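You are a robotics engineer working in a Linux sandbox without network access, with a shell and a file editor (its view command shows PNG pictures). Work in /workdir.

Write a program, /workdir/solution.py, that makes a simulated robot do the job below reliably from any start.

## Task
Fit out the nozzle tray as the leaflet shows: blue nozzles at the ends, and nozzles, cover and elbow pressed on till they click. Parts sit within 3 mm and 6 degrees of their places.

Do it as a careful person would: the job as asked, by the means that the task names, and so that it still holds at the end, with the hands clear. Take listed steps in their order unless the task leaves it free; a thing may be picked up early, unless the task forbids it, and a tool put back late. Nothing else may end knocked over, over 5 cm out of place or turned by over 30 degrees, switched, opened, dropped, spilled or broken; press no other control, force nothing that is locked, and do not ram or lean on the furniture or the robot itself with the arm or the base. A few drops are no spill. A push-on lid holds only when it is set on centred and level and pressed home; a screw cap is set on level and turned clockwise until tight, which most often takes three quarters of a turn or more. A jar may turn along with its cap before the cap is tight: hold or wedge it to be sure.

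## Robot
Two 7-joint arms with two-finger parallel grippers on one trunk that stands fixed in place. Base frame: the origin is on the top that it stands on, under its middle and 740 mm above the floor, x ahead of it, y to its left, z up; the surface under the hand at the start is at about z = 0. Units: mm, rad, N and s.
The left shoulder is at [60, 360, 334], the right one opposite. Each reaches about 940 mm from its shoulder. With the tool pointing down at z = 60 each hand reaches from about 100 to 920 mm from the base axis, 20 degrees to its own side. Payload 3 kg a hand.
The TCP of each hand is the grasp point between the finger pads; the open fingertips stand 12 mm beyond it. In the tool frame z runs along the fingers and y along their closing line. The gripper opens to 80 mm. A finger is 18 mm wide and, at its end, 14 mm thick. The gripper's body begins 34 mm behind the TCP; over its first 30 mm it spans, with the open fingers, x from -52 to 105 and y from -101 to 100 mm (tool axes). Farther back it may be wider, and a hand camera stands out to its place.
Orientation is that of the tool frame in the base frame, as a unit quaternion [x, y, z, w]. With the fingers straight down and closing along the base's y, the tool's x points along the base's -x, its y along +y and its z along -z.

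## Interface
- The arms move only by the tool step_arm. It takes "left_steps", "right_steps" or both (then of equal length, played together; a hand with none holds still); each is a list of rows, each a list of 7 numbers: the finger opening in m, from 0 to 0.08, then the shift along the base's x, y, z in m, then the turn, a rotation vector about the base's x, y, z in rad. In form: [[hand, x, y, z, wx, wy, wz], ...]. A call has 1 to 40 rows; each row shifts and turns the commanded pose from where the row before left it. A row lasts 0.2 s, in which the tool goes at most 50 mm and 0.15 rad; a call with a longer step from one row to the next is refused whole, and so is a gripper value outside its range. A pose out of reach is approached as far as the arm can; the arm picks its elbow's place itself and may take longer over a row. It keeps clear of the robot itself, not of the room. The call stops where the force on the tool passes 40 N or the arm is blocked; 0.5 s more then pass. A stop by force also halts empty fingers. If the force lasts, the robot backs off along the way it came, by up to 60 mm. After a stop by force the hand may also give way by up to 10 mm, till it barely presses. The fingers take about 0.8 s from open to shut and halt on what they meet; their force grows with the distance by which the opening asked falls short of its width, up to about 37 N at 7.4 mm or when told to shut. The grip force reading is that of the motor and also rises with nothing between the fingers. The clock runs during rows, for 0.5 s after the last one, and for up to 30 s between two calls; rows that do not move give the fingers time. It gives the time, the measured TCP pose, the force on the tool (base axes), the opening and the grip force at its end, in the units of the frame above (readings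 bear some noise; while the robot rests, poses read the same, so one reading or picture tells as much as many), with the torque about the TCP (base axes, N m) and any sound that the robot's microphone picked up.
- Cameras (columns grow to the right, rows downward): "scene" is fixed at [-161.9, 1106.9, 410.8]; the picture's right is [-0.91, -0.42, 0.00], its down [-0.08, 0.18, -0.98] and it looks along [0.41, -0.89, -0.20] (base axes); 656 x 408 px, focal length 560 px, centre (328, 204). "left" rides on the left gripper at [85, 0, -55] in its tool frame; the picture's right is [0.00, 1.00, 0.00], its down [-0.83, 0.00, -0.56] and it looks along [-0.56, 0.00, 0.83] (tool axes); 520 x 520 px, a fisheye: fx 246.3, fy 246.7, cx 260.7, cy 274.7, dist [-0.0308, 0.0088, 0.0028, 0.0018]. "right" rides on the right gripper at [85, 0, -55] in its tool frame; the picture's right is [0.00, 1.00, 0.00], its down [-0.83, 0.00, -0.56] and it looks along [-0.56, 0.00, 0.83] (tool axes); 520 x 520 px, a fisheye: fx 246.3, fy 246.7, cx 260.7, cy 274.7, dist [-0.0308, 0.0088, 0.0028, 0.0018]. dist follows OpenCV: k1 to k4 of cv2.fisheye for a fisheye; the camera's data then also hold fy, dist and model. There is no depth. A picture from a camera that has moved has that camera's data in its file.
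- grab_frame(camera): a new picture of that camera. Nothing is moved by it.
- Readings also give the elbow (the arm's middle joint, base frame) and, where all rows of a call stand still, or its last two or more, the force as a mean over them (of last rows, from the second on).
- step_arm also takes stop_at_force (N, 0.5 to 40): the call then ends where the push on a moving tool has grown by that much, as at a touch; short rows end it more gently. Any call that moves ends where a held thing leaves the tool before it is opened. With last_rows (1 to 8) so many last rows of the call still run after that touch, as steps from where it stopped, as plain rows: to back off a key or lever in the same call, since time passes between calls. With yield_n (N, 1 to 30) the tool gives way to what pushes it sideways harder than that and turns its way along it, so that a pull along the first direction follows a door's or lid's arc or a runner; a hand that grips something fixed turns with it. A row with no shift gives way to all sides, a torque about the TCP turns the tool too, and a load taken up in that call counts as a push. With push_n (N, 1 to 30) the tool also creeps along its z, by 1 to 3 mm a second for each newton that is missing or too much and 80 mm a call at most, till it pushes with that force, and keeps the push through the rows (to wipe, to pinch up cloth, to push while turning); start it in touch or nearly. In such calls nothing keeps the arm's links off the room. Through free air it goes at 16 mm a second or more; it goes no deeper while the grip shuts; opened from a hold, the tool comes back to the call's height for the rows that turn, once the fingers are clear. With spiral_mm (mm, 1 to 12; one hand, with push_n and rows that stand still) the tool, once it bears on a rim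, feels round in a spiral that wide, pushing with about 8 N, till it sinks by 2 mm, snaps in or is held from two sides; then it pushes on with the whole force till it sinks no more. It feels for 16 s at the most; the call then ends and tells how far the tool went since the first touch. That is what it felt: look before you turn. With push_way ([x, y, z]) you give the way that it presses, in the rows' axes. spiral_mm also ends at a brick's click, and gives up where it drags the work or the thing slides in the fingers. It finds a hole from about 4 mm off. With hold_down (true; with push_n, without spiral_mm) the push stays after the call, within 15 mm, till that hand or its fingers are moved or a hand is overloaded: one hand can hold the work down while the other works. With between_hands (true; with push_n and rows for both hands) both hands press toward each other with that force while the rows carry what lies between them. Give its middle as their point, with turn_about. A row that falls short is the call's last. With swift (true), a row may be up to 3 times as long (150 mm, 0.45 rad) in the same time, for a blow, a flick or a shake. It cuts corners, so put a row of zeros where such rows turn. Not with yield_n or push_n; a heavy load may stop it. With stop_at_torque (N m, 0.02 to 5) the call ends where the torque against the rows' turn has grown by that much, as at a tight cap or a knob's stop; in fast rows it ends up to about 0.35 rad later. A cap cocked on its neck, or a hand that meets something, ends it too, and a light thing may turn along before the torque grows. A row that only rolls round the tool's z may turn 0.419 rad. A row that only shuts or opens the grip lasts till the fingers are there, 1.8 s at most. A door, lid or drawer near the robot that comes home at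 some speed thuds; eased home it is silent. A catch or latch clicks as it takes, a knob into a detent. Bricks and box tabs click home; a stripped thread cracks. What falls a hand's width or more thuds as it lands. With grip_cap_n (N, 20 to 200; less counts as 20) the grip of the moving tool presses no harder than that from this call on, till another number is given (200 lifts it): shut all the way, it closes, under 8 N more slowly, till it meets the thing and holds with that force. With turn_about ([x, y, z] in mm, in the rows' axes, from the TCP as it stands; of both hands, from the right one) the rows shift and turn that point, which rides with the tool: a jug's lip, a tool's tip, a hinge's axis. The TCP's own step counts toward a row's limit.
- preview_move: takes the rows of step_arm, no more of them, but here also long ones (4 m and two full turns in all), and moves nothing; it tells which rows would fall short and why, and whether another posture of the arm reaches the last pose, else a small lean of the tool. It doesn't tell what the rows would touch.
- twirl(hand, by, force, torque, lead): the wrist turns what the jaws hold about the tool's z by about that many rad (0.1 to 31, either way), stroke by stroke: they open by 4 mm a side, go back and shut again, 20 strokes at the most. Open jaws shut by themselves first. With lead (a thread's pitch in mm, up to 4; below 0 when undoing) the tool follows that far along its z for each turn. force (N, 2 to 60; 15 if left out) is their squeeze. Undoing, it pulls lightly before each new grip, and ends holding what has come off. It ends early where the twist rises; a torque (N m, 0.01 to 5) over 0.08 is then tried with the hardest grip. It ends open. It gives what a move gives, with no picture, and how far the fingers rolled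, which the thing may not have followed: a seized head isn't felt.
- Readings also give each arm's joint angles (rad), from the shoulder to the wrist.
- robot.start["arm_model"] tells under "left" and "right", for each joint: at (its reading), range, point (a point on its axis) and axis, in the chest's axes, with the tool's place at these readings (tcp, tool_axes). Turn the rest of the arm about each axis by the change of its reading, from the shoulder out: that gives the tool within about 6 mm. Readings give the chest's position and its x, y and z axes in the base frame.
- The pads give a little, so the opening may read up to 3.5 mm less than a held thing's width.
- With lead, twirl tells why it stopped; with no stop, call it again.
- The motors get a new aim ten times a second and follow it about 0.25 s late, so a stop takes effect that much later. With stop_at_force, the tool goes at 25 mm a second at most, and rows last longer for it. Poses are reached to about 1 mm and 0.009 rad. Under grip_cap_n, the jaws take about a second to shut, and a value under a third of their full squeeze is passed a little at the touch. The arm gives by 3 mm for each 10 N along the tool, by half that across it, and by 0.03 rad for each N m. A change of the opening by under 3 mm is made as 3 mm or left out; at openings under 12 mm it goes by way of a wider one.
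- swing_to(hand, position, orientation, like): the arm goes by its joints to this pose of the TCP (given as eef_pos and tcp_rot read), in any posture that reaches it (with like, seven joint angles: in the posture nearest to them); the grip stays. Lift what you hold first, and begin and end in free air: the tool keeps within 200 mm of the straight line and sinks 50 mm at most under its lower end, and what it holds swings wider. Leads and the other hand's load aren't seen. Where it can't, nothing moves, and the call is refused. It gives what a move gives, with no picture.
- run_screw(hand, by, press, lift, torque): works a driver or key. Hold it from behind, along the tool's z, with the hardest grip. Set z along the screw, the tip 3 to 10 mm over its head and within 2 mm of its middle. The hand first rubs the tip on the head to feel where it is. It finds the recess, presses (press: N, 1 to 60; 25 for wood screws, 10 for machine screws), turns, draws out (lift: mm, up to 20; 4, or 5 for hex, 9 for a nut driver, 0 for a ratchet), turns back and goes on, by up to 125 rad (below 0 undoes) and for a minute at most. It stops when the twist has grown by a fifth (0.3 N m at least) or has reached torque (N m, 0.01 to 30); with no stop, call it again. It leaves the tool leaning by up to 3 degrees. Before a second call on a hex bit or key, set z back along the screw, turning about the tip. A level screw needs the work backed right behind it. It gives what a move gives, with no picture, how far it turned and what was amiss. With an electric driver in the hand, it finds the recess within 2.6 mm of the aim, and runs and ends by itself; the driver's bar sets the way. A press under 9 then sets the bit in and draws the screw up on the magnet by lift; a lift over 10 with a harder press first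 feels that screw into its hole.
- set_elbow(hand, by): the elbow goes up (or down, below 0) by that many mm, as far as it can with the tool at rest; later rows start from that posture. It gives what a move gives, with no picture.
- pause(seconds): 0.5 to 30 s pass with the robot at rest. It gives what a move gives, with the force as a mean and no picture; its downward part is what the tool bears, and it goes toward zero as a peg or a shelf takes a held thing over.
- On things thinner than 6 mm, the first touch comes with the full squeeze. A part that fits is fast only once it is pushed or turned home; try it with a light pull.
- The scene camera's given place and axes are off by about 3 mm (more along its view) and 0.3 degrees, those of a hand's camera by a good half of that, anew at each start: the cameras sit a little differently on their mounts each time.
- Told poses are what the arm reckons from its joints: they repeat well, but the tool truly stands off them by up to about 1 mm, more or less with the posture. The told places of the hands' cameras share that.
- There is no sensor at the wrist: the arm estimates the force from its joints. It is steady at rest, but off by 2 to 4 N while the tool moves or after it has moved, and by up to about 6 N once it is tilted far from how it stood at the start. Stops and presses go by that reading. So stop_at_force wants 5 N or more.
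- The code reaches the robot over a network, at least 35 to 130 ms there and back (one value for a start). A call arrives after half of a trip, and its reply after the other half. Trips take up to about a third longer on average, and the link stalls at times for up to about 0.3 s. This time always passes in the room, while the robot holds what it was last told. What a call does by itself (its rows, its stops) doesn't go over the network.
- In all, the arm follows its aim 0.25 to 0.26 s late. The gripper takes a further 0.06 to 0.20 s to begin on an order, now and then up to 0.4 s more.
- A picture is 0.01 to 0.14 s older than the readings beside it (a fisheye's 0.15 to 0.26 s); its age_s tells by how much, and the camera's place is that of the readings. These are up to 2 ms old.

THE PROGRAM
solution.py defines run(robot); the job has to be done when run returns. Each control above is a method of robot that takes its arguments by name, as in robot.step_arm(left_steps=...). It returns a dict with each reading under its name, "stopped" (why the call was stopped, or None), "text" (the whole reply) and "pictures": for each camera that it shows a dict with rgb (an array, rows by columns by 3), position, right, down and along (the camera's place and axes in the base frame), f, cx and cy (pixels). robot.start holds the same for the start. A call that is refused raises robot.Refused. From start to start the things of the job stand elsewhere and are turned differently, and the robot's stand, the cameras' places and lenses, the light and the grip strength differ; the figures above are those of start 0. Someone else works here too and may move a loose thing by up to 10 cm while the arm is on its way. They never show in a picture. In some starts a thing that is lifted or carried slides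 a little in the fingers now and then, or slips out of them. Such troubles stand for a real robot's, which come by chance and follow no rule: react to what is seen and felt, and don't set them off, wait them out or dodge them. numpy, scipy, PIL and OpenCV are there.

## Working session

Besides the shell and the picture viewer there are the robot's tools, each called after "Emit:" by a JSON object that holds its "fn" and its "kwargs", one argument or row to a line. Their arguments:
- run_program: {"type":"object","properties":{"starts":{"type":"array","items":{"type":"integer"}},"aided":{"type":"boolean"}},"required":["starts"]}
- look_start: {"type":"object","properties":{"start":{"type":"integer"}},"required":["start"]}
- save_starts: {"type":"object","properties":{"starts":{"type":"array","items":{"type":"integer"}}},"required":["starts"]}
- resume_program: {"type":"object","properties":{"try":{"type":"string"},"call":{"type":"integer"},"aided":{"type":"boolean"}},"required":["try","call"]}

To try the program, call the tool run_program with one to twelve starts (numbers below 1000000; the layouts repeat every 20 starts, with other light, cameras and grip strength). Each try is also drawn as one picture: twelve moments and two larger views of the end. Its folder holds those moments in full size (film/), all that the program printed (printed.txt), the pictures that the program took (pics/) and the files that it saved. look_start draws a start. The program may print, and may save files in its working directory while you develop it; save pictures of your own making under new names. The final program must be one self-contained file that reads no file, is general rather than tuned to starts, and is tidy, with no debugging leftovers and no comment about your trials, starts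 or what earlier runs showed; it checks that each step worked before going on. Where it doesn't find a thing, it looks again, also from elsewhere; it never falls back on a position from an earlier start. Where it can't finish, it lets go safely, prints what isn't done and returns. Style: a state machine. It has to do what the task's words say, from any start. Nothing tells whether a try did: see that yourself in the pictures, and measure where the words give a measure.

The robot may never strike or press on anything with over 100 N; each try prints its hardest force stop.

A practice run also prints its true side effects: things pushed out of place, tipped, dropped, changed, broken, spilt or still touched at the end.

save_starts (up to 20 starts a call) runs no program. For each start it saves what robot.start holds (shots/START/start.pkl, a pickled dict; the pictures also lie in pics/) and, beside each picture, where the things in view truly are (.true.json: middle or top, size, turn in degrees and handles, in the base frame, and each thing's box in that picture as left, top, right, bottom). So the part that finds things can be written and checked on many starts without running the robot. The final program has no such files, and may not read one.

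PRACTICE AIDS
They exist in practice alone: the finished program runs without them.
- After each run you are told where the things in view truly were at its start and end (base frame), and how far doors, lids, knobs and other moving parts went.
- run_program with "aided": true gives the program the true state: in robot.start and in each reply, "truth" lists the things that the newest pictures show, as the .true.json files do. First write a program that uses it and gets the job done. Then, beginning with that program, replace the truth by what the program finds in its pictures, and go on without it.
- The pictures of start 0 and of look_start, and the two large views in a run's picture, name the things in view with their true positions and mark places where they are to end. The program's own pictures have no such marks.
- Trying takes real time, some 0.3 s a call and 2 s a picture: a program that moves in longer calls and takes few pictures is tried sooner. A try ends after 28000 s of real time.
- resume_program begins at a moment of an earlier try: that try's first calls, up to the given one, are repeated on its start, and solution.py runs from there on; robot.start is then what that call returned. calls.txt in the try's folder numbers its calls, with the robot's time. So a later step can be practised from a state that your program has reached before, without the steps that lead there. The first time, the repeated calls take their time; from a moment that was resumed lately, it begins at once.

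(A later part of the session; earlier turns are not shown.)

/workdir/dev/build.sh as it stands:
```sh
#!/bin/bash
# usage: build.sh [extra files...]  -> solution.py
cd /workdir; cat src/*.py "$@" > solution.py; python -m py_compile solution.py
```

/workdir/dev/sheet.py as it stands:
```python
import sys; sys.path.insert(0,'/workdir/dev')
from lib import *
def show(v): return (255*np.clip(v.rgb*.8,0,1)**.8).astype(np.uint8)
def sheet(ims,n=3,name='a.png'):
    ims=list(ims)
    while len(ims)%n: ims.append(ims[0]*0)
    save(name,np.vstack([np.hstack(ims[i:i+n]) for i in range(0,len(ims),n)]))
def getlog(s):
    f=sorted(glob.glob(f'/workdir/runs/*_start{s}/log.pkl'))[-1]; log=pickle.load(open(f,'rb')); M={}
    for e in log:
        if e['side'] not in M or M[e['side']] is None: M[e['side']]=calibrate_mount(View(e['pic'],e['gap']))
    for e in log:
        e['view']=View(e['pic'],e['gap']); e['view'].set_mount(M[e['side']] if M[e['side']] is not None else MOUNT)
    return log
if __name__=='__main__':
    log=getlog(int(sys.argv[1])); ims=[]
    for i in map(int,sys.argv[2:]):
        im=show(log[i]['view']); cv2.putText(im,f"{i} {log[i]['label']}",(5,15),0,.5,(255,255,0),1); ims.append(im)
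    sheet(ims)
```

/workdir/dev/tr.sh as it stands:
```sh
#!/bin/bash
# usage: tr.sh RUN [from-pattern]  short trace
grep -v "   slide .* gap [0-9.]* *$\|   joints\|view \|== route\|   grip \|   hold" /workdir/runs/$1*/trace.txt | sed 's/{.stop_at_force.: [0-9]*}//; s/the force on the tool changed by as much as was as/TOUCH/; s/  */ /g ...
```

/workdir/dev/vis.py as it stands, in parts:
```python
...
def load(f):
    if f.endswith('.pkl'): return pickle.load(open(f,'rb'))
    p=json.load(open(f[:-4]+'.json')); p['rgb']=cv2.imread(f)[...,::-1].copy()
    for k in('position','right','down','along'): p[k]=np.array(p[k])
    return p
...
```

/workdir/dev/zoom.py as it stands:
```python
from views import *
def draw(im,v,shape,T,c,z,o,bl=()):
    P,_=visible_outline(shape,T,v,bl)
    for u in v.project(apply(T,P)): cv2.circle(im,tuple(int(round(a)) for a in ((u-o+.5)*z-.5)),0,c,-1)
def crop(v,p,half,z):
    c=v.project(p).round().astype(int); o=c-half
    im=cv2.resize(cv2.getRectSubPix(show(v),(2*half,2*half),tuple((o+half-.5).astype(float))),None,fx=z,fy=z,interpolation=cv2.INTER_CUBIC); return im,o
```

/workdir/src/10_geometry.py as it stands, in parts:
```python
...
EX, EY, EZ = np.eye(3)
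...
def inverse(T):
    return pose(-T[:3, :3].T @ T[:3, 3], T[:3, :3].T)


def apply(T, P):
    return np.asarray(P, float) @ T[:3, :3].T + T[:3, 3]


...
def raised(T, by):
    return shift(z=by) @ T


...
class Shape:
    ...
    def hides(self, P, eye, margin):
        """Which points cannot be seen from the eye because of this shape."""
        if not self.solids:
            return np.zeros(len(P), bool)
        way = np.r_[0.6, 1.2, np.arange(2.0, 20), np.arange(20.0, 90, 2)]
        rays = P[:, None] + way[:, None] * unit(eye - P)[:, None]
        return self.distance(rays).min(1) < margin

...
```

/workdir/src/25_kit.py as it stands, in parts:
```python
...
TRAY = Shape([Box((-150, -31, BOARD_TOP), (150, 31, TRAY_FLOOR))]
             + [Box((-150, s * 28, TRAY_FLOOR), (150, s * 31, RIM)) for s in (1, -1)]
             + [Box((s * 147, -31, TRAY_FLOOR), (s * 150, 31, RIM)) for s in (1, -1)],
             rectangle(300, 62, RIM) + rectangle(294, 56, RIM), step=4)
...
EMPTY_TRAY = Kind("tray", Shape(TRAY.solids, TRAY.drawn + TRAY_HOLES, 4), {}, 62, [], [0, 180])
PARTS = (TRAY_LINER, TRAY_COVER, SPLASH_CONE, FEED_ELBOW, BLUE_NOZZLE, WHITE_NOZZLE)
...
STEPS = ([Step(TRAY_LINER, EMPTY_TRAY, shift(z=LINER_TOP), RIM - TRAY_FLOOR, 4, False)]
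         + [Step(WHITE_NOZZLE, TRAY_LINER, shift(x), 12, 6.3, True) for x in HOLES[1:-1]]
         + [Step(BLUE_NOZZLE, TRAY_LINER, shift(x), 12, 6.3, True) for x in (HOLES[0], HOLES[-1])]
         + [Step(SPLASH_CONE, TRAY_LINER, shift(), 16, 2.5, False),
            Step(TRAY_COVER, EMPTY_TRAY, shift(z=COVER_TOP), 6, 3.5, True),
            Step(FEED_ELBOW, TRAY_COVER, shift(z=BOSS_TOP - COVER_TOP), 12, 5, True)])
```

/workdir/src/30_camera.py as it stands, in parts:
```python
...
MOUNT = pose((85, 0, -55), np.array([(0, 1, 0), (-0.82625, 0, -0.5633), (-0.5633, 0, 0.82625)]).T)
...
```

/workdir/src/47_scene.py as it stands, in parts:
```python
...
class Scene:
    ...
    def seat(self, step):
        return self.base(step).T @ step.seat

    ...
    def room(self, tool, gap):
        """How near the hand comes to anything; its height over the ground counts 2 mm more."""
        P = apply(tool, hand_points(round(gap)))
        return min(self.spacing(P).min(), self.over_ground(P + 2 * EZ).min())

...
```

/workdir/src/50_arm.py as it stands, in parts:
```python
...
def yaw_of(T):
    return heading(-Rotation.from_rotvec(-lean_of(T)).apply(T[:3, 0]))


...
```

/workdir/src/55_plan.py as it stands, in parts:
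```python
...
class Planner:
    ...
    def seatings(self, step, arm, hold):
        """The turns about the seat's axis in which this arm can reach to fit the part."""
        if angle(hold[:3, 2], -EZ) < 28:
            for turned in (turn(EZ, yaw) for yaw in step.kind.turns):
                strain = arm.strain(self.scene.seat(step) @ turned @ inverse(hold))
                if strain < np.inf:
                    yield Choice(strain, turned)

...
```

```bash
cd /workdir; dev/build.sh dev/trace.py
```

```text
(no output)
```

Emit:
{"fn": "run_program", "kwargs": {
  "starts": [27,58,23,24],
  "aided": true
}}

```text
start 27: the program ran to its end; ended at 1083 s after 491 calls; force stops 0; side effects: none; picture: runs/047_start27/film.png
truly, at the start (base frame, mm): tray liner middle [440.0, 80.0, 30.0], turned -90.0 degrees; splash cone middle [381.0, -78.0, 23.0], turned 85.0 degrees; white drip nozzle middle [270.0, 377.0, 8.0], turned -42.0 degrees; white drip nozzle middle [310.0, 133.0, 20.0], turned 96.0 degrees; blue drip nozzle middle [385.0, 168.0, 20.0], turned 31.0 degrees; white drip nozzle middle [386.0, 40.0, 20.0], turned 169.0 degrees; white drip nozzle middle [364.0, -22.0, 20.0], turned 7.0 degrees; blue drip nozzle middle [364.0, 10.0, 20.0], turned 147.0 degrees; tray cover middle [464.0, -300.0, 25.0], turned -94.0 degrees; feed elbow middle [326.0, -376.0, 20.0], turned 81.0 degrees; tray leaflet middle [626.0, -123.0, 133.0], turned -89.0 degrees; tray kit board middle [335.0, -110.0, 16.0], turned -90.0 degrees; nozzle tray middle [250.0, -110.0, 35.0], turned -90.0 degrees
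truly, at the end (base frame, mm): tray cover middle [250.0, -111.0, 65.0], turned 90.0 degrees; feed elbow middle [250.0, -121.0, 83.0], turned -90.0 degrees
The tray is fitted out.

start 58: the program ran to its end; ended at 1187 s after 534 calls; force stops 0; side effects: none; picture: runs/047_start58/film.png
truly, at the start (base frame, mm): tray liner middle [440.0, 80.0, 30.0], turned -90.0 degrees; splash cone middle [350.0, -269.0, 23.0], turned -24.0 degrees; white drip nozzle middle [360.0, 235.0, 20.0], turned 45.0 degrees; white drip nozzle middle [311.0, 101.0, 20.0], turned 95.0 degrees; blue drip nozzle middle [383.0, 177.0, 20.0], turned 119.0 degrees; white drip nozzle middle [391.0, 72.0, 20.0], turned 69.0 degrees; white drip nozzle middle [389.0, 10.0, 20.0], turned 53.0 degrees; blue drip nozzle middle [340.0, 24.0, 28.0], turned -90.0 degrees; tray cover middle [417.0, -243.0, 25.0], turned 91.0 degrees; feed elbow middle [336.0, -373.0, 20.0], turned 25.0 degrees; tray leaflet middle [620.0, -34.0, 133.0], turned -91.0 degrees; tray kit board middle [335.0, -110.0, 16.0], turned -90.0 degrees; nozzle tray middle [250.0, -110.0, 35.0], turned -90.0 degrees
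truly, at the end (base frame, mm): tray cover middle [250.0, -111.0, 65.0], turned 90.0 degrees; feed elbow middle [250.0, -121.0, 83.0], turned -90.0 degrees
white nozzle: the right arm was halted: stopped in row 6 (right hand): the held thing left the tool; the commanded pose is now the measured one
blue nozzle: it has landed 9 mm above its seat and 2 mm beside it
blue nozzle: it has landed 9 mm above its seat and 2 mm beside it
blue nozzle: it has landed 8 mm above its seat and 1 mm beside it
The tray is fitted out.

start 23: the program ran to its end; ended at 679 s after 354 calls; force stops 1, the hardest at 65 N; side effects: wt cone is still touched; picture: runs/047_start23/film.png
truly, at the start (base frame, mm): tray liner middle [440.0, 80.0, 30.0], turned -90.0 degrees; splash cone middle [330.0, -259.0, 23.0], turned -105.0 degrees; white drip nozzle middle [367.0, 232.0, 20.0], turned -21.0 degrees; white drip nozzle middle [340.0, 112.0, 28.0], turned -90.0 degrees; blue drip nozzle middle [340.0, 156.0, 28.0], turned -90.0 degrees; white drip nozzle middle [367.0, 69.0, 20.0], turned 160.0 degrees; white drip nozzle middle [340.0, -20.0, 28.0], turned -90.0 degrees; blue drip nozzle middle [340.0, 24.0, 28.0], turned -90.0 degrees; tray cover middle [468.0, -248.0, 25.0], turned -87.0 degrees; feed elbow middle [390.0, -420.0, 20.0], turned -85.0 degrees; tray leaflet middle [623.0, -105.0, 133.0], turned -89.0 degrees; tray kit board middle [335.0, -110.0, 16.0], turned -90.0 degrees
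truly, at the end (base frame, mm): tray liner middle [330.0, 600.0, 290.0], turned -57.0 degrees; splash cone middle [331.0, 600.0, 296.0], turned 18.0 degrees; white drip nozzle middle [311.0, 631.0, 286.0], turned 5.0 degrees; white drip nozzle middle [373.0, 533.0, 290.0], turned 167.0 degrees; blue drip nozzle middle [397.0, 496.0, 291.0], turned 122.0 degrees; white drip nozzle middle [287.0, 668.0, 284.0], turned -39.0 degrees; white drip nozzle middle [350.0, 570.0, 288.0], turned -177.0 degrees; blue drip nozzle middle [263.0, 705.0, 283.0], turned 78.0 degrees; tray cover middle [468.0, -248.0, 25.0], turned -87.0 degrees; feed elbow middle [390.0, -421.0, 20.0], turned -85.0 degrees; nozzle tray middle [330.0, 600.0, 285.0], turned 123.0 degrees
The blue nozzle was not both heard to click and seen in its seat.
cone: it has landed 4 mm above its seat and 1 mm beside it
cone: it has landed 4 mm above its seat and 2 mm beside it
cone: the liner is not made out
cone: the liner is not made out
cone: the liner is not made out
cone: the liner is not made out
cone: the liner is not made out
cone: the liner is not made out
cone: the liner is not made out
At the end: the left arm was halted: stopped in row 19 (left hand): the force on the tool passed its limit at 65 N (the readings are from after the stop); the commanded pose is now the measured one
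Not done: cone, cover, elbow

start 24: the program ran to its end; ended at 935 s after 466 calls; force stops 0; side effects: none; picture: runs/047_start24/film.png
truly, at the start (base frame, mm): tray liner middle [440.0, 80.0, 30.0], turned -90.0 degrees; splash cone middle [344.0, -275.0, 23.0], turned -73.0 degrees; white drip nozzle middle [318.0, 254.0, 20.0], turned 25.0 degrees; white drip nozzle middle [370.0, 121.0, 20.0], turned 78.0 degrees; blue drip nozzle middle [340.0, 156.0, 28.0], turned -90.0 degrees; white drip nozzle middle [385.0, 89.0, 20.0], turned -6.0 degrees; white drip nozzle middle [331.0, -63.0, 20.0], turned 86.0 degrees; blue drip nozzle middle [340.0, 24.0, 28.0], turned -90.0 degrees; tray cover middle [442.0, -246.0, 25.0], turned -94.0 degrees; feed elbow middle [373.0, -333.0, 20.0], turned -71.0 degrees; tray leaflet middle [612.0, -103.0, 133.0], turned -90.0 degrees; tray kit board middle [335.0, -110.0, 16.0], turned -90.0 degrees
truly, at the end (base frame, mm): tray cover middle [250.0, -110.0, 65.0], turned -90.0 degrees; feed elbow middle [250.0, -120.0, 83.0], turned -90.0 degrees
white nozzle: it has landed 9 mm above its seat and 1 mm beside it
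cover: the fingers met something 12 mm early
cover: it is not under the hand
The tray is fitted out.
```

```bash
cd /workdir; dev/tr.sh 047_start23 | awk '/== choose \[blue/{f=1} f' | head -220
```

```text
== choose [blue nozzle] t=453.6 call=211
 part [340.1 157.2 27.9] up=True sc=0.77 grip right cost 0.0 w16.0 o28 at [340.1 157.1 44.3] yaw 105 lean 0 room 5.9 cpu 0.3
== inspect [blue nozzle] t=453.6 call=211
 swing left [-2.6 1.2 2.1 2.6 -0.9 1.5 0. ] -> [-0.7 -0.5 -0. 2.7 -0. 1. -0.7] err [0.3 -0.2 -0. ]
 part [341.1 158.1 28.3] up=True sc=0.80 grip right cost 0.0 w16.0 o28 at [341.1 158.2 44.7] yaw 105 lean 0 room 5.9 cpu 0.4
== approach [blue nozzle] t=471.4 call=215
 fit approach drip sup 0.81 at [340.7 157.2 24.5] d [-0.5 0.1 -0.2] ERR [0.7 1.2 -0.5] tilt 1.5/0 yaw 0.1/-90.0
== pick [blue nozzle] t=473.5 call=217
 feel right at [341.2 157.9 44.8] goal [340.7 157.3 44.5] F [0.0, 0.3, 1.5] gap 28.1 
== present [blue nozzle] t=480.3 call=221
 fit find_in_hand drip sup 0.83 at [241.8 47.7 101.1] d [0.1 0.1 0.2] ERR [0.8 0.7 -0.9] tilt 0.1/2 yaw 0.4/-90.0
 fit find_in_hand drip sup 0.84 at [241.7 48.1 100.9] d [-0.1 0.5 -0. ] ERR [0.7 1.1 -1.1] tilt 0.4/2 yaw 0.4/-90.0
 fit find_seat liner sup 0.60 at [253.4 -108.7 33.6] d [1.4 0. -0.4] ERR [3.4 1.3 -0.4] tilt 0.0/0 yaw -88.6/90.0
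 fit find_seat None sup 0.77 at [252.2 -109.1 -0.4] d [-1.1 -0.4 -0. ]
 fit find_in_hand drip sup 0.78 at [250.7 14.9 53.7] d [-0.1 -0. 0. ] ERR [0.7 0.9 -0.3] tilt 0.1/2 yaw 0.8/-89.0
 fit find_in_hand drip sup 0.74 at [250.6 15.1 53.5] d [-0.2 0.2 -0.1] ERR [0.6 1.1 -0.5] tilt 0.1/2 yaw 0.8/-89.0
 fit find_seat liner sup 0.43 at [253.7 -109.4 34. ] d [-0.6 -0.7 0. ] ERR [3.7 0.6 0. ] tilt 0.0/0 yaw -89.2/90.0
 fit find_seat None sup 0.69 at [252.2 -109.2 -0.1] d [-1.5 0.1 -0.1]
== insert [blue nozzle] t=485.1 call=225
 feel right at [251.1 16.1 61.8] goal [251.3 15.6 53. ] F [-0.1, -2.7, 1.1] gap 14.8 TOUCH 
== wring [blue nozzle] t=489.2 call=227
 push right at [251.3 16.2 61.1] goal [251.3 15.7 59.8] F [-3.0, -3.6, 5.4] gap 14.8 
 push right at [251.2 16.2 61.1] goal [251.3 15.7 60.2] F [-0.2, -3.9, 3.1] gap 14.8 
 fit find_in_hand drip sup 0.80 at [251.5 15.1 41.1] d [0.1 0. 0.1] ERR [0.5 1.1 0.1] tilt 0.3/2 yaw 0.8/-90.0
 fit find_in_hand drip sup 0.79 at [251.5 14.7 41.5] d [0.1 -0.4 0.5] ERR [0.6 0.7 0.5] tilt 0.6/2 yaw 0.8/-90.0
 feel right at [251.2 16.2 59.1] goal [251.3 15.7 53. ] F [0.7, -1.7, -0.8] gap 14.8 TOUCH 
== push_home [blue nozzle] t=493.3 call=231
 push right at [251.3 16.2 59. ] goal [251.3 15.7 57.1] F [-2.7, -2.1, 3.4] gap 14.8 
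 push right at [251.3 16.2 59. ] goal [251.3 15.7 55.1] F [-3.8, -3.8, 9.2] gap 14.8 
 push right at [251.4 16.4 58.6] goal [251.3 15.7 53.1] F [-4.6, -4.9, 14.2] gap 14.8 
 push right at [251.3 16.7 58. ] goal [251.3 15.7 51.1] F [-4.4, -4.1, 17.1] gap 14.8 
 push right at [251.4 16.8 55.7] goal [251.3 15.7 49.1] F [-4.2, -3.5, 17.3] gap 14.8 
 push right at [251.3 16.6 53.8] goal [251.3 15.7 47.1] F [-5.0, -4.6, 18.4] gap 14.8 snap 
 push right at [251.3 16.5 53.8] goal [251.3 15.7 51.4] F [-3.0, -0.8, 6.3] gap 14.8 
== press [blue nozzle] t=505.6 call=240
 feel right at [251.6 15. 65.1] goal [251.6 14.7 60.9] F [0.2, -2.5, 0.0] gap 0.0 TOUCH 
 push right at [251.7 15.1 64.9] goal [251.6 14.7 63.1] F [-0.7, -4.2, 5.8] gap 0.0 
 push right at [251.9 15.2 64.8] goal [251.6 14.7 61.1] F [-1.4, -5.8, 11.5] gap 0.0 
 push right at [252. 14.9 64.7] goal [251.6 14.7 59.1] F [-1.7, -5.9, 16.4] gap 0.0 
 push right at [252.1 14.9 64.7] goal [251.6 14.7 62.8] F [-1.0, -4.3, 6.2] gap 0.0 
== check [blue nozzle] t=515.6 call=247
 fit check drip sup 0.75 at [251.7 15.7 34.1] d [0.1 -0. 0.1] ERR [0.7 1.7 0.1] tilt 0.6/3 yaw 0.6/-90.0
== choose [blue nozzle] t=516.6 call=249
 part [340.6 24.6 27.8] up=True sc=0.77 grip left cost 0.0 w16.0 o28 at [340.6 24.7 44.2] yaw -90 lean 0 room 5.8 cpu 0.2
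== inspect [blue nozzle] t=516.6 call=249
 part [341.3 22.8 27.8] up=True sc=0.83 grip left cost 0.0 w16.0 o28 at [341.3 22.7 44.2] yaw -90 lean 0 room 6.0 cpu 0.8
== approach [blue nozzle] t=526.3 call=252
 fit approach drip sup 0.80 at [340.9 23.3 24. ] d [-0.4 -0.4 -0.2] ERR [0.9 -0.6 -1. ] tilt 1.6/0 yaw 0.0/-90.0
== pick [blue nozzle] t=528.8 call=254
 feel left at [340.7 23.5 44.4] goal [340.9 23.2 44. ] F [1.1, -0.9, -1.2] gap 28.2 
== present [blue nozzle] t=535.6 call=258
 fit find_in_hand drip sup 0.70 at [231.1 -258.7 102.4] d [-0.1 -0.1 0.5] ERR [1.1 -0.7 -0.6] tilt 0.2/2 yaw -44.0/-134.0
 fit find_in_hand drip sup 0.70 at [230.3 -259.5 101.3] d [-0.5 -0.6 -0.6] ERR [0.1 -1.7 -1.7] tilt 5.2/2 yaw -44.1/-134.0
 fit find_seat liner sup 0.86 at [250.8 -110.8 33.6] d [1.1 -0.4 -0.4] ERR [0.8 -0.8 -0.4] tilt 0.0/0 yaw -90.1/90.0
 fit find_seat None sup 0.84 at [251.3 -110.7 -0.2] d [0.4 0.1 0.3]
 fit find_in_hand drip sup 0.75 at [251.5 -234.4 54.2] d [-0. 0. 0.1] ERR [0.5 -0.4 -0.8] tilt 0.1/2 yaw -45.0/-135.0
 fit find_in_hand drip sup 0.75 at [251.6 -234.2 54.3] d [0.1 0.1 0.2] ERR [0.6 -0.3 -0.7] tilt 0.2/2 yaw -45.0/-135.0
 fit find_seat liner sup 0.84 at [250.8 -110.8 33.5] d [0. 0. -0.5] ERR [0.8 -0.8 -0.5] tilt 0.0/0 yaw -90.1/90.0
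 fit find_seat None sup 0.75 at [250.9 -111. -0.7] d [0.1 -0.2 -0.3]
== insert [blue nozzle] t=541.1 call=262
 feel left at [250.6 -235.4 59. ] goal [250.8 -235.2 52.3] F [0.4, -0.2, -0.5] gap 15.1 TOUCH 
== push_home [blue nozzle] t=545.9 call=264
 push left at [250.6 -235.5 59. ] goal [250.8 -235.2 57. ] F [0.3, 1.4, 4.4] gap 15.1 
 push left at [250.6 -235.7 58.7] goal [250.8 -235.2 55. ] F [-0.2, 2.7, 8.3] gap 15.1 
 push left at [250.7 -235.6 58.2] goal [250.8 -235.2 53. ] F [-0.4, 3.5, 10.5] gap 15.1 
 push left at [251. -235.6 57.4] goal [250.8 -235.2 51. ] F [-1.0, 2.3, 12.8] gap 15.1 
 push left at [250.8 -235.6 54.5] goal [250.8 -235.2 49. ] F [-0.7, 3.5, 12.4] gap 15.1 snap 
 push left at [250.8 -235.5 54.5] goal [250.8 -235.2 51.5] F [-0.1, 1.4, 7.3] gap 15.1 
== press [blue nozzle] t=557.4 call=272
 feel left at [251.1 -234.9 70.7] goal [251. -234.9 60.5] F [2.4, -0.6, 0.3] gap 0.0 TOUCH 
 push left at [251.2 -234.9 70.6] goal [250.9 -235. 68.7] F [1.9, 1.0, 4.7] gap 0.0 
 push left at [251.5 -235.4 70.6] goal [250.9 -235. 66.7] F [1.7, 2.2, 8.9] gap 0.0 
 push left at [251.3 -235.2 70.2] goal [250.9 -235. 64.7] F [2.1, 1.8, 12.2] gap 0.0 
 push left at [251.4 -235.5 70. ] goal [250.9 -235. 62.7] F [2.3, 2.4, 14.7] gap 0.0 
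 push left at [251.4 -235.3 70. ] goal [250.9 -235. 65.9] F [2.5, -0.3, 8.5] gap 0.0 
== check [blue nozzle] t=568.2 call=280
 fit check drip sup 0.36 at [250.8 -238.4 33.7] d [-0.2 -1.5 0.2] ERR [0.8 -1.4 -6.3] tilt 0.1/0 yaw -45.0/-135.0
== choose [cone] t=569.2 call=282
 part [331.4 -257.2 22.3] up=True sc=0.88 grip left cost 0.1 w28.0 o40 at [331.4 -257. 32.2] yaw -135 lean 0 room 5.3 cpu 0.1
== inspect [cone] t=569.2 call=282
 part [331.2 -259.5 22.3] up=True sc=0.90 grip left cost 0.1 w28.0 o40 at [331.3 -259.9 32.3] yaw -135 lean 0 room 5.2 cpu 1.3
== approach [cone] t=572.3 call=284
 fit approach cone sup 0.88 at [331. -259.7 11.8] d [-0.3 0.1 0. ] ERR [1. -0.6 -0.2] tilt 0.8/0 yaw -0.1/-105.0
== pick [cone] t=576.7 call=286
 feel left at [331.7 -260.6 32.1] goal [331.2 -260.1 32.3] F [0.9, -1.8, -0.5] gap 39.6 
== present [cone] t=583.7 call=290
 fit find_in_hand cone sup 0.82 at [220.8 -93.7 101.4] d [-0. 0.2 0.4] ERR [0.8 -0.7 0.4] tilt 0.1/1 yaw -75.1/180.0
 fit find_in_hand cone sup 0.80 at [220.6 -93.5 101.2] d [0.6 -0.1 0.2] ERR [0.6 -0.5 0.2] tilt 0.2/1 yaw -75.3/180.0
 fit find_seat liner sup 0.66 at [249.7 -113.4 33.7] d [-0.2 0.3 -0.3] ERR [0.7 -0.4 -3.3] tilt 0.1/1 yaw -90.6/90.0
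 fit find_in_hand cone sup 0.87 at [249.6 -114.4 57.5] d [0. 0. -0.] ERR [0.6 -0.4 -0.5] tilt 0.3/1 yaw -75.4/180.0
 fit find_in_hand cone sup 0.88 at [249.5 -114.4 57.4] d [-0.1 0.1 -0.1] ERR [0.5 -0.4 -0.6] tilt 0.4/1 yaw -75.5/180.0
 fit find_seat liner sup 0.57 at [249.6 -113.4 33.4] d [-0. 0.1 -0.6] ERR [0.6 -0.4 -3.6] tilt 0.1/1 yaw -90.5/90.0
== insert [cone] t=589.6 call=294
 feel left at [249.7 -114.2 57.1] goal [249.6 -113.3 52.4] F [1.1, -0.9, 0.2] gap 27.1 TOUCH 
== wring [cone] t=594.8 call=296
 push left at [249.9 -114. 57.2] goal [249.6 -113.4 55.1] F [0.4, -1.1, 5.3] gap 27.1 
 push left at [249.7 -114. 57. ] goal [249.6 -113.4 53.1] F [1.2, 1.7, 11.8] gap 27.1 
 push left at [250. -114.1 56.1] goal [249.6 -113.4 51.1] F [0.2, 3.1, 15.7] gap 27.1 
 push left at [250. -114.4 54.8] goal [249.6 -113.4 49.1] F [1.5, 2.6, 15.4] gap 27.1 
 push left at [250. -114.5 53.3] goal [249.6 -113.4 47.1] F [0.9, 0.5, 14.1] gap 27.1 
 push left at [250.1 -114.6 53.1] goal [249.6 -113.4 45.1] F [2.1, 2.9, 21.2] gap 27.1 
 push left at [250.2 -114.7 52.9] goal [249.6 -113.4 43.1] F [-0.4, 5.2, 26.1] gap 27.1 
 push left at [250.1 -114.7 52.9] goal [249.6 -113.4 49.8] F [2.0, -1.2, 8.3] gap 27.1 
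 fit find_in_hand cone sup 0.21 at [250.5 -114.6 32.9] d [0.1 0.1 -0.1] ERR [1.5 -0.4 -4.1] tilt 0.7/1 yaw -75.3/175.0
 fit find_in_hand cone sup 0.86 at [249.7 -114.2 37. ] d [0.2 -0.1 0. ] ERR [0.8 -0. -0. ] tilt 1.0/1 yaw -75.5/175.0
== push_home [cone] t=605.6 call=305
 !! Trouble it has landed 4 mm above its seat and 1 mm beside it
== recover [cone] t=605.6 call=305
== present [cone] t=615.4 call=311
 fit find_in_hand cone sup 0.85 at [219.5 -96.2 105.7] d [-0. -0. 0.] ERR [0.5 -1. -0.3] tilt 0.7/1 yaw -75.0/175.0
 fit find_in_hand cone sup 0.89 at [219.4 -96.2 105.5] d [-0.1 -0. -0.2] ERR [0.3 -1. -0.5] tilt 1.2/1 yaw -75.7/175.0
 fit find_seat liner sup 0.60 at [248.7 -113.5 33.5] d [0. -0.1 -0.5] ERR [-0.3 -0.5 -3.5] tilt 0.1/1 yaw -89.6/90.0
 fit find_in_hand cone sup 0.83 at [248.9 -113.4 57.7] d [0. 0. -0.1] ERR [0.9 -0.4 -0.3] tilt 0.3/1 yaw -74.1/176.0
 fit find_in_hand cone sup 0.83 at [248.9 -113.4 57.6] d [-0. 0. -0.2] ERR [0.8 -0.4 -0.4] tilt 0.6/1 yaw -74.6/176.0
 fit find_seat liner sup 0.51 at [248.7 -113.5 33.6] d [0. 0. -0.4] ERR [-0.3 -0.5 -3.4] tilt 0.1/1 yaw -89.5/90.0
== insert [cone] t=619.2 call=315
 feel left at [249.6 -114.2 53.2] goal [249.3 -114. 48.6] F [1.4, -0.4, 1.1] gap 27.1 TOUCH 
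== wring [cone] t=624.2 call=317
 push left at [250.1 -114.6 53. ] goal [249.3 -114. 51.2] F [2.8, 0.8, 7.1] gap 27.1 
 push left at [249.9 -114.6 52.8] goal [249.3 -114. 49.2] F [0.7, 2.7, 12.0] gap 27.2 
 push left at [249.9 -114.7 52.7] goal [249.3 -114. 47.2] F [2.5, 1.9, 12.9] gap 27.1 
 push left at [250.4 -114.8 52.6] goal [249.3 -114. 45.2] F [2.4, 4.8, 19.2] gap 27.1 
 push left at [250.6 -115. 52.5] goal [249.3 -114. 43.2] F [2.6, 5.6, 23.2] gap 26.9 
 push left at [250.9 -115.2 52.5] goal [249.3 -114. 41.2] F [2.5, 4.2, 31.0] gap 26.8 
 push left at [250.9 -115. 52.6] goal [249.3 -114. 49.3] F [5.0, -2.4, 9.0] gap 26.8 
 fit find_in_hand cone sup 0.82 at [250.1 -114.3 37.9] d [-0.2 0.1 1.3] ERR [2. -1.2 0.9] tilt 0.7/1 yaw -73.6/168.0
 fit find_in_hand cone sup 0.89 at [248.9 -113.8 37.3] d [-0.5 0.1 -0.3] ERR [1. -0.6 0.3] tilt 1.1/1 yaw -74.6/168.0
== push_home [cone] t=633.9 call=325
 !! Trouble it has landed 4 mm above its seat and 2 mm beside it
== recover [cone] t=633.9 call=325
== present [cone] t=643.7 call=331
 fit find_in_hand cone sup 0.83 at [218.9 -94.9 107.8] d [0. 0.1 0.1] ERR [1.9 -0.8 0.8] tilt 0.4/1 yaw -73.5/167.0
 fit find_in_hand cone sup 0.96 at [217.6 -94.5 106.9] d [0.4 -0.5 0.1] ERR [0.6 -0.3 -0.1] tilt 1.0/1 yaw -74.3/167.0
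 fit find_seat liner sup 0.13 at [246.1 -110.7 34.3] d [-0.6 -0.3 0.3] ERR [28.1 -16.7 -63.7] tilt 0.0/3 yaw -89.8/89.0
 !! Trouble the liner is not made out
== recover [cone] t=645.1 call=333
== present [cone] t=647.0 call=334
 fit find_in_hand cone sup 0.80 at [219. -95.1 107.5] d [-0. -0. -0.1] ERR [2. -0.9 0.5] tilt 0.8/1 yaw -73.7/166.0
 fit find_in_hand cone sup 0.93 at [218. -94.7 106.8] d [-1.1 0.3 -0.7] ERR [1. -0.5 -0.2] tilt 1.1/1 yaw -74.5/166.0
 fit find_seat liner sup 0.13 at [247.3 -110.6 34.1] d [0.6 -0.1 0.1] ERR [29.3 -15.6 -63.9] tilt 0.0/3 yaw -89.4/88.0
 !! Trouble the liner is not made out
== recover [cone] t=648.3 call=336
== present [cone] t=650.2 call=337
 fit find_in_hand cone sup 0.84 at [219.2 -94.8 107.2] d [-0.1 -0.1 -0.1] ERR [2.2 -0.7 1.2] tilt 0.4/1 yaw -74.1/165.0
 fit find_in_hand cone sup 0.95 at [218.2 -94.4 106.5] d [-1.1 0.4 -0.7] ERR [1.2 -0.3 0.5] tilt 0.5/1 yaw -74.6/165.0
 fit find_seat liner sup 0.13 at [245.8 -110.9 34.2] d [0.2 0.6 0.2] ERR [27.8 -16.9 -63.8] tilt 0.0/3 yaw -90.0/87.0
 !! Trouble the liner is not made out
== recover [cone] t=651.4 call=339
== present [cone] t=653.3 call=340
 fit find_in_hand cone sup 0.82 at [219.2 -94.3 107.2] d [-0.1 -0.1 -0. ] ERR [2.2 -1.2 1.2] tilt 0.3/0 yaw -74.2/165.0
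 fit find_in_hand cone sup 0.92 at [218.3 -93.8 106.7] d [-1. 0.4 -0.6] ERR [1.4 -0.8 0.7] tilt 0.5/0 yaw -74.6/165.0
 fit find_seat liner sup 0.15 at [247.4 -110.8 34.1] d [-0.3 0.7 0.1] ERR [29.4 -17.8 -63.9] tilt 0.0/3 yaw -89.4/86.0
 !! Trouble the liner is not made out
== recover [cone] t=654.6 call=342
== present [cone] t=656.5 call=343
 fit find_in_hand cone sup 0.85 at [219.4 -94.4 107.7] d [-0.1 -0. -0. ] ERR [1.4 -1.3 0.7] tilt 0.5/0 yaw -74.1/165.0
 fit find_in_hand cone sup 0.92 at [218.6 -93.9 107.2] d [-0.8 0.4 -0.5] ERR [0.7 -0.9 0.2] tilt 0.5/0 yaw -74.3/165.0
 fit find_seat liner sup 0.14 at [247.5 -110.3 34. ] d [0.8 0.2 0. ] ERR [29.5 -17.3 -65. ] tilt 0.0/3 yaw -89.3/86.0
 !! Trouble the liner is not made out
== recover [cone] t=657.8 call=345
== present [cone] t=659.7 call=346
 fit find_in_hand cone sup 0.84 at [219.6 -94.1 107. ] d [-0. 0. -0.] ERR [1.6 -1. 1. ] tilt 0.4/0 yaw -74.6/164.0
 fit find_in_hand cone sup 0.90 at [218.8 -93.6 106.5] d [-0.8 0.5 -0.5] ERR [0.9 -0.6 0.5] tilt 0.6/0 yaw -74.7/164.0
 fit find_seat liner sup 0.14 at [245.7 -110.3 34.1] d [-1. 0.2 0.1] ERR [27.7 -17.3 -63.9] tilt 0.0/3 yaw -90.1/86.0
 !! Trouble the liner is not made out
== recover [cone] t=661.0 call=348
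== present [cone] t=662.9 call=349
 fit find_in_hand cone sup 0.83 at [219.3 -94.2 107.1] d [-0. 0. -0.] ERR [1.2 -1.1 1.1] tilt 0.3/0 yaw -74.7/164.0
 fit find_in_hand cone sup 0.89 at [218.4 -93.7 106.6] d [-0.9 0.5 -0.5] ERR [0.5 -0.7 0.6] tilt 0.4/0 yaw -74.5/164.0
 fit find_seat liner sup 0.13 at [246.7 -111.5 34.2] d [-0. 1. 0.2] ERR [28.7 -18.5 -63.8] tilt 0.0/3 yaw -89.5/86.0
 !! Trouble the liner is not made out
== finish [cone] t=664.1 call=351
== lay_down [cone] t=666.1 call=352
 slide left at [403.5 29.6 60. ] goal [400.5 31.5 41.9] F [1.5, -0.5, -1.1] gap 26.7 the force on the tool passed its limit at 65 N (th 
 !! Trouble the left arm was halted: stopped in row 19 (left hand): the force on the tool passed its limit at 65 N (the readings are from after the stop); the commanded pose is now the measu
END 678.7 ['cone', 'cover', 'elbow']
```

View /workdir/runs/047_start23/film.png

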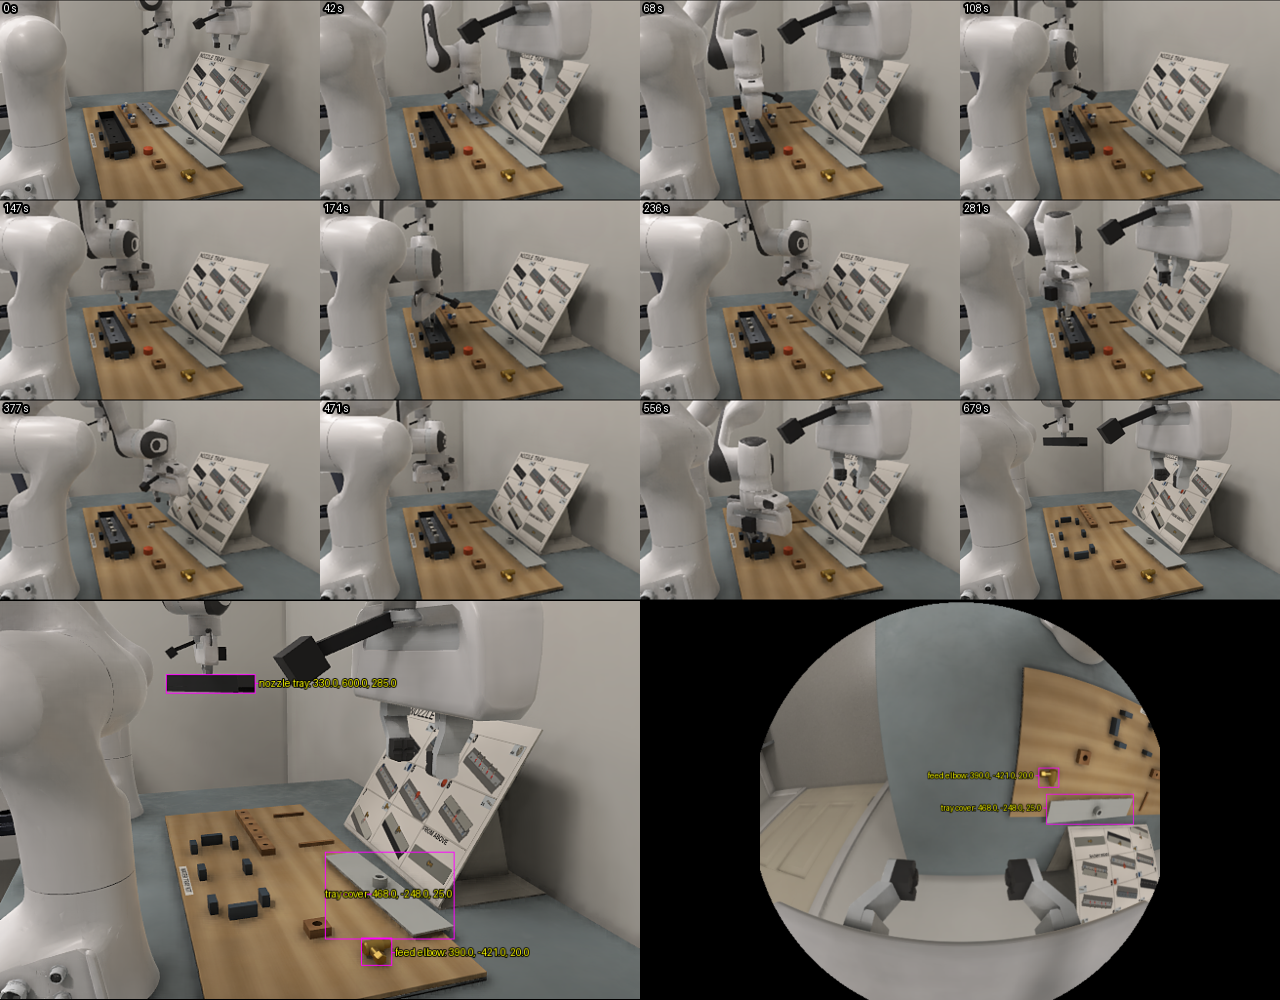

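```bash
cd /workdir; awk '/== present \[blue nozzle\] t=535/{f=1} /== choose \[cone/{f=0} f' runs/047_start23/trace.txt | cut -c1-200; grep -n "joints" runs/047_start23/trace.txt | wc -l
```

```text
== present [blue nozzle] t=535.6 call=258
   joints left [ 231. -259.  122.] yaw -134 lean 2 [ 0.7  0.7  0.7  1.8 -0.6  0.9 -0.7]
   view 45 left present tool [ 230.8 -258.9  122.3] aimerr [-0.  -0.1  0.2]
   fit find_in_hand drip sup 0.70 at [ 231.1 -258.7  102.4] d [-0.1 -0.1  0.5] ERR [ 1.1 -0.7 -0.6] tilt 0.2/2 yaw -44.0/-134.0
   fit find_in_hand drip sup 0.70 at [ 230.3 -259.5  101.3] d [-0.5 -0.6 -0.6] ERR [ 0.1 -1.7 -1.7] tilt 5.2/2 yaw -44.1/-134.0
   hold [-0.3 -0.  19.9] change [-0.1  0.  -0.5] [-0.  -0.1 -0.1]
   fit find_seat liner sup 0.86 at [ 250.8 -110.8   33.6] d [ 1.1 -0.4 -0.4] ERR [ 0.8 -0.8 -0.4] tilt 0.0/0 yaw -90.1/90.0
   fit find_seat None sup 0.84 at [ 251.3 -110.7   -0.2] d [0.4 0.1 0.3]
   joints left [ 251. -235.   73.] yaw -135 lean 2 [ 0.7  0.7  0.6  1.9 -0.7  0.8 -0.7]
   view 46 left present tool [ 251.3 -234.6   74. ] aimerr [0.3 0.3 0.3]
   fit find_in_hand drip sup 0.75 at [ 251.5 -234.4   54.2] d [-0.   0.   0.1] ERR [ 0.5 -0.4 -0.8] tilt 0.1/2 yaw -45.0/-135.0
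   fit find_in_hand drip sup 0.75 at [ 251.6 -234.2   54.3] d [0.1 0.1 0.2] ERR [ 0.6 -0.3 -0.7] tilt 0.2/2 yaw -45.0/-135.0
   hold [-0.3 -0.1 19.8] change [-0.  -0.  -0.1] [0. 0. 0.]
   fit find_seat liner sup 0.84 at [ 250.8 -110.8   33.5] d [ 0.   0.  -0.5] ERR [ 0.8 -0.8 -0.5] tilt 0.0/0 yaw -90.1/90.0
   fit find_seat None sup 0.75 at [ 250.9 -111.    -0.7] d [ 0.1 -0.2 -0.3]
== insert [blue nozzle] t=541.1 call=262
   joints left [ 251. -235.   69.] yaw -135 lean 2 [ 0.7  0.8  0.6  1.9 -0.7  0.8 -0.7]
   feel left {'stop_at_force': 8} at [ 250.6 -235.4   59. ] goal [ 250.8 -235.2   52.3] F [0.4, -0.2, -0.5] gap 15.1  the force on the tool changed by as much as was as 
== push_home [blue nozzle] t=545.9 call=264
   push left  at [ 250.6 -235.5   59. ] goal [ 250.8 -235.2   57. ] F [0.3, 1.4, 4.4] gap 15.1   
   push left  at [ 250.6 -235.7   58.7] goal [ 250.8 -235.2   55. ] F [-0.2, 2.7, 8.3] gap 15.1   
   push left  at [ 250.7 -235.6   58.2] goal [ 250.8 -235.2   53. ] F [-0.4, 3.5, 10.5] gap 15.1   
   push left  at [ 251.  -235.6   57.4] goal [ 250.8 -235.2   51. ] F [-1.0, 2.3, 12.8] gap 15.1   
   push left  at [ 250.8 -235.6   54.5] goal [ 250.8 -235.2   49. ] F [-0.7, 3.5, 12.4] gap 15.1 snap  
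   push left  at [ 250.8 -235.5   54.5] goal [ 250.8 -235.2   51.5] F [-0.1, 1.4, 7.3] gap 15.1   
   grip left  at [ 251.1 -234.8   54.4] goal [ 250.8 -235.2   51.5] F [-0.7, 2.0, 1.3] gap 19.7   
   joints left [ 251. -235.   76.] yaw -135 lean 2 [ 0.7  0.7  0.6  1.9 -0.7  0.8 -0.7]
== press [blue nozzle] t=557.4 call=272
   joints left [ 251. -235.   77.] yaw -135 lean 0 [ 0.6  0.7  0.7  1.9 -0.7  0.7 -0.7]
   feel left {'stop_at_force': 8} at [ 251.1 -234.9   70.7] goal [ 251.  -234.9   60.5] F [2.4, -0.6, 0.3] gap 0.0  the force on the tool changed by as much as was as 
   push left  at [ 251.2 -234.9   70.6] goal [ 250.9 -235.    68.7] F [1.9, 1.0, 4.7] gap 0.0   
   push left  at [ 251.5 -235.4   70.6] goal [ 250.9 -235.    66.7] F [1.7, 2.2, 8.9] gap 0.0   
   push left  at [ 251.3 -235.2   70.2] goal [ 250.9 -235.    64.7] F [2.1, 1.8, 12.2] gap 0.0   
   push left  at [ 251.4 -235.5   70. ] goal [ 250.9 -235.    62.7] F [2.3, 2.4, 14.7] gap 0.0   
   push left  at [ 251.4 -235.3   70. ] goal [ 250.9 -235.    65.9] F [2.5, -0.3, 8.5] gap 0.0   
   joints left [ 251. -235.   77.] yaw -135 lean 0 [ 0.6  0.7  0.7  1.9 -0.6  0.7 -0.7]
== check [blue nozzle] t=568.2 call=280
   joints left [ 251. -235.  100.] yaw -135 lean 0 [ 0.6  0.7  0.7  1.9 -0.6  0.8 -0.7]
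   view 47 left check tool [ 251.  -234.8   99.6] aimerr [ 0.  -0.2 -0.2]
   fit check drip sup 0.36 at [ 250.8 -238.4   33.7] d [-0.2 -1.5  0.2] ERR [ 0.8 -1.4 -6.3] tilt 0.1/0 yaw -45.0/-135.0
151
```

```bash
cd /workdir; cat dev/views.py dev/z1.py; cat dev/sub.py; cat dev/lib.py
```

```text
from sheet import *
def getviews(run):
    f=open(glob.glob(f'/workdir/runs/{run}*/views.pkl')[-1],'rb'); L=[]
    while True:
        try: e=pickle.load(f)
        except EOFError: return L
        L.append(e)
def mk(e):
    v=View(e['pic'],e['gap'])
    if e['mount'] is not None: v.set_mount(e['mount'])
    return v
def rect(v,T,w,h,s,gam=.5):
    a,b=np.meshgrid((np.arange(int(w*s))-w*s/2)/s,-(np.arange(int(h*s))-h*s/2)/s)
    P=apply(T,np.stack([a,b,0*a],-1)); return (255*np.clip(v.sample(v.project(P))*.8,0,1)**gam).astype(np.uint8)
KINDS={k.name:k for k in PARTS}
def overlay(e,v=None):
    v=v or mk(e); im=cv2.resize(show(v),None,fx=2,fy=2,interpolation=cv2.INTER_CUBIC)
    def dr(shape,T,c):
        P,_=visible_outline(shape,T,v)
        for u in v.project(apply(T,P)): cv2.circle(im,tuple(int(round(2*a+.5)) for a in u),0,c,-1)
    for n,T,_ in e['loose'] or []: dr(KINDS[n].shape,T,(0,255,0))
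    if e['hold'] is not None: dr(KINDS[e['part'][0]].shape,v.tool@e['hold'],(255,0,255))
    return im
if __name__=='__main__':
    L=getviews(sys.argv[1]); ims=[]
    for i in map(int,sys.argv[2:]):
        im=show(mk(L[i])); cv2.putText(im,f"{i} {L[i]['side']} {L[i]['label']}",(5,15),0,.5,(255,255,0),1); ims.append(im[:440])
    sheet(ims,min(3,len(ims)))
from zoom import *
# usage: z1.py RUN half zoom views...   part overlay (held or at part.T)
L=getviews(sys.argv[1]); half,z=int(sys.argv[2]),int(sys.argv[3]); top=[];bot=[]
for i in map(int,sys.argv[4:]):
    e=L[i]; v=mk(e); k=KINDS[e['part'][0]]; T=v.tool@e['hold'] if e['hold'] is not None and e['label']!='hand_over' else e['part'][1]
    if e['label']=='hand_over': T=v.tool@shift(z=32+k.top[0])@turn(EY,180)
    im,o=crop(v,apply(T,k.points.mean(0)),half,z); top.append(im.copy()); draw(im,v,k.shape,T,(255,0,255),z,o,own_hand(v)); bot.append(im)
sheet(top+bot,len(top))
def sub(f,a,b):
    f='/workdir/src/'+[x for x in __import__('os').listdir('/workdir/src') if x.startswith(f)][0]
    s=open(f).read(); assert s.count(a)==1,(f,s.count(a),a); open(f,'w').write(s.replace(a,b))
def between(f,a,b,new):
    f='/workdir/src/'+[x for x in __import__('os').listdir('/workdir/src') if x.startswith(f)][0]
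    s=open(f).read(); i=s.index(a); k=s.index(b,i+1) if b else len(s); open(f,'w').write(s[:i]+new+s[k:])
import glob,pickle,json,os,sys
_ns=globals()
for _f in sorted(glob.glob('/workdir/src/*.py')):
    exec(compile(open(_f).read(),_f,'exec'),_ns)
from vis import load,save,bright
```

```bash
cd /workdir/dev; cat > snap.py <<'EOF'
from lib import *
import io,base64
_FIXED=list(PARTS)+[EMPTY_TRAY]+list(STEPS)
def snap(run,call,state=''):
    for l in open(glob.glob(f'/workdir/runs/{run}*/snaps.txt')[-1]):
        c,s,b=l.split()
        if int(c)==call and s.startswith(state):
            class U(pickle.Unpickler):
                def persistent_load(s,i): return None if i in('robot','none') else globals()[i[1:]] if i[0]=='c' else _FIXED[int(i)]
                def find_class(s,m,n): return globals()[n] if n in globals() and not m.startswith(('numpy','builtins','collections')) else super().find_class(m,n)
            return U(io.BytesIO(base64.b64decode(b))).load()[1]
EOF
cat > /tmp/t.py <<'EOF'
from snap import *
np.set_printoptions(suppress=True,precision=1)
j=snap('047_start23',258,'present'); sc=j.scene; arm=j.holder; seat=sc.seat(j.step)
print(sc.kit, seat, j.hold)
for cost,turned in j.planner.seatings(j.step,arm,j.hold):
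    tool=seat@turned@inverse(j.hold)
    spot, eye = apply(inverse(sc.kit), [seat[:3, 3], raised(tool @ MOUNT, 12)[:3, 3]])
    print(round(yaw_of(tool)),round(cost,2),round(sc.room(tool,20.5),2),TRAY.hides(spot[None] + EZ, eye, 0)[0])
EOF
PYTHONPATH=.:$PYTHONPATH python /tmp/t.py
```

```text
[[   0.     1.     0.   250.8]
 [  -1.     0.     0.  -110.5]
 [   0.     0.     1.     0. ]
 [   0.     0.     0.     1. ]] [[   0.     1.     0.   255.4]
 [  -1.     0.     0.  -233.4]
 [   0.    -0.     1.    34. ]
 [   0.     0.     0.     1. ]] [[-0.   1.   0.  -0.2]
 [ 1.   0.   0.  -0. ]
 [ 0.   0.  -1.  20.4]
 [ 0.   0.   0.   1. ]]
-179 0.16 -0.46 False
-164 0.12 -1.17 False
-149 0.08 -1.44 False
-134 0.04 0.18 False
-119 0.01 -1.36 False
-104 0.03 -1.28 False
-89 0.07 -0.68 False
-74 0.49 -1.4 False
-59 0.86 -1.21 False
-44 0.62 0.03 False
-29 0.22 -1.38 False
-14 0.26 -1.2 False
1 0.29 -0.43 False
16 1.29 -1.27 False
31 2.72 -1.44 False
91 2.2 -0.66 False
106 1.43 -1.23 False
121 0.99 -1.46 False
136 0.79 0.4 False
151 0.23 -1.48 False
166 0.19 -1.3 False
```

```bash
cd /workdir; ls runs/047_start23/ runs/047_start23/film; cd dev; python views.py 047_start23 46 47 48 49 50 51
```

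```text
runs/047_start23/:
calls.txt
film
film.png
pics
printed.txt
snaps.txt
solution.py
trace.txt
views.pkl

runs/047_start23/film:
00_0s.png
01_42s.png
02_68s.png
03_108s.png
04_147s.png
05_174s.png
06_236s.png
07_281s.png
08_377s.png
09_471s.png
10_556s.png
11_679s.png
```

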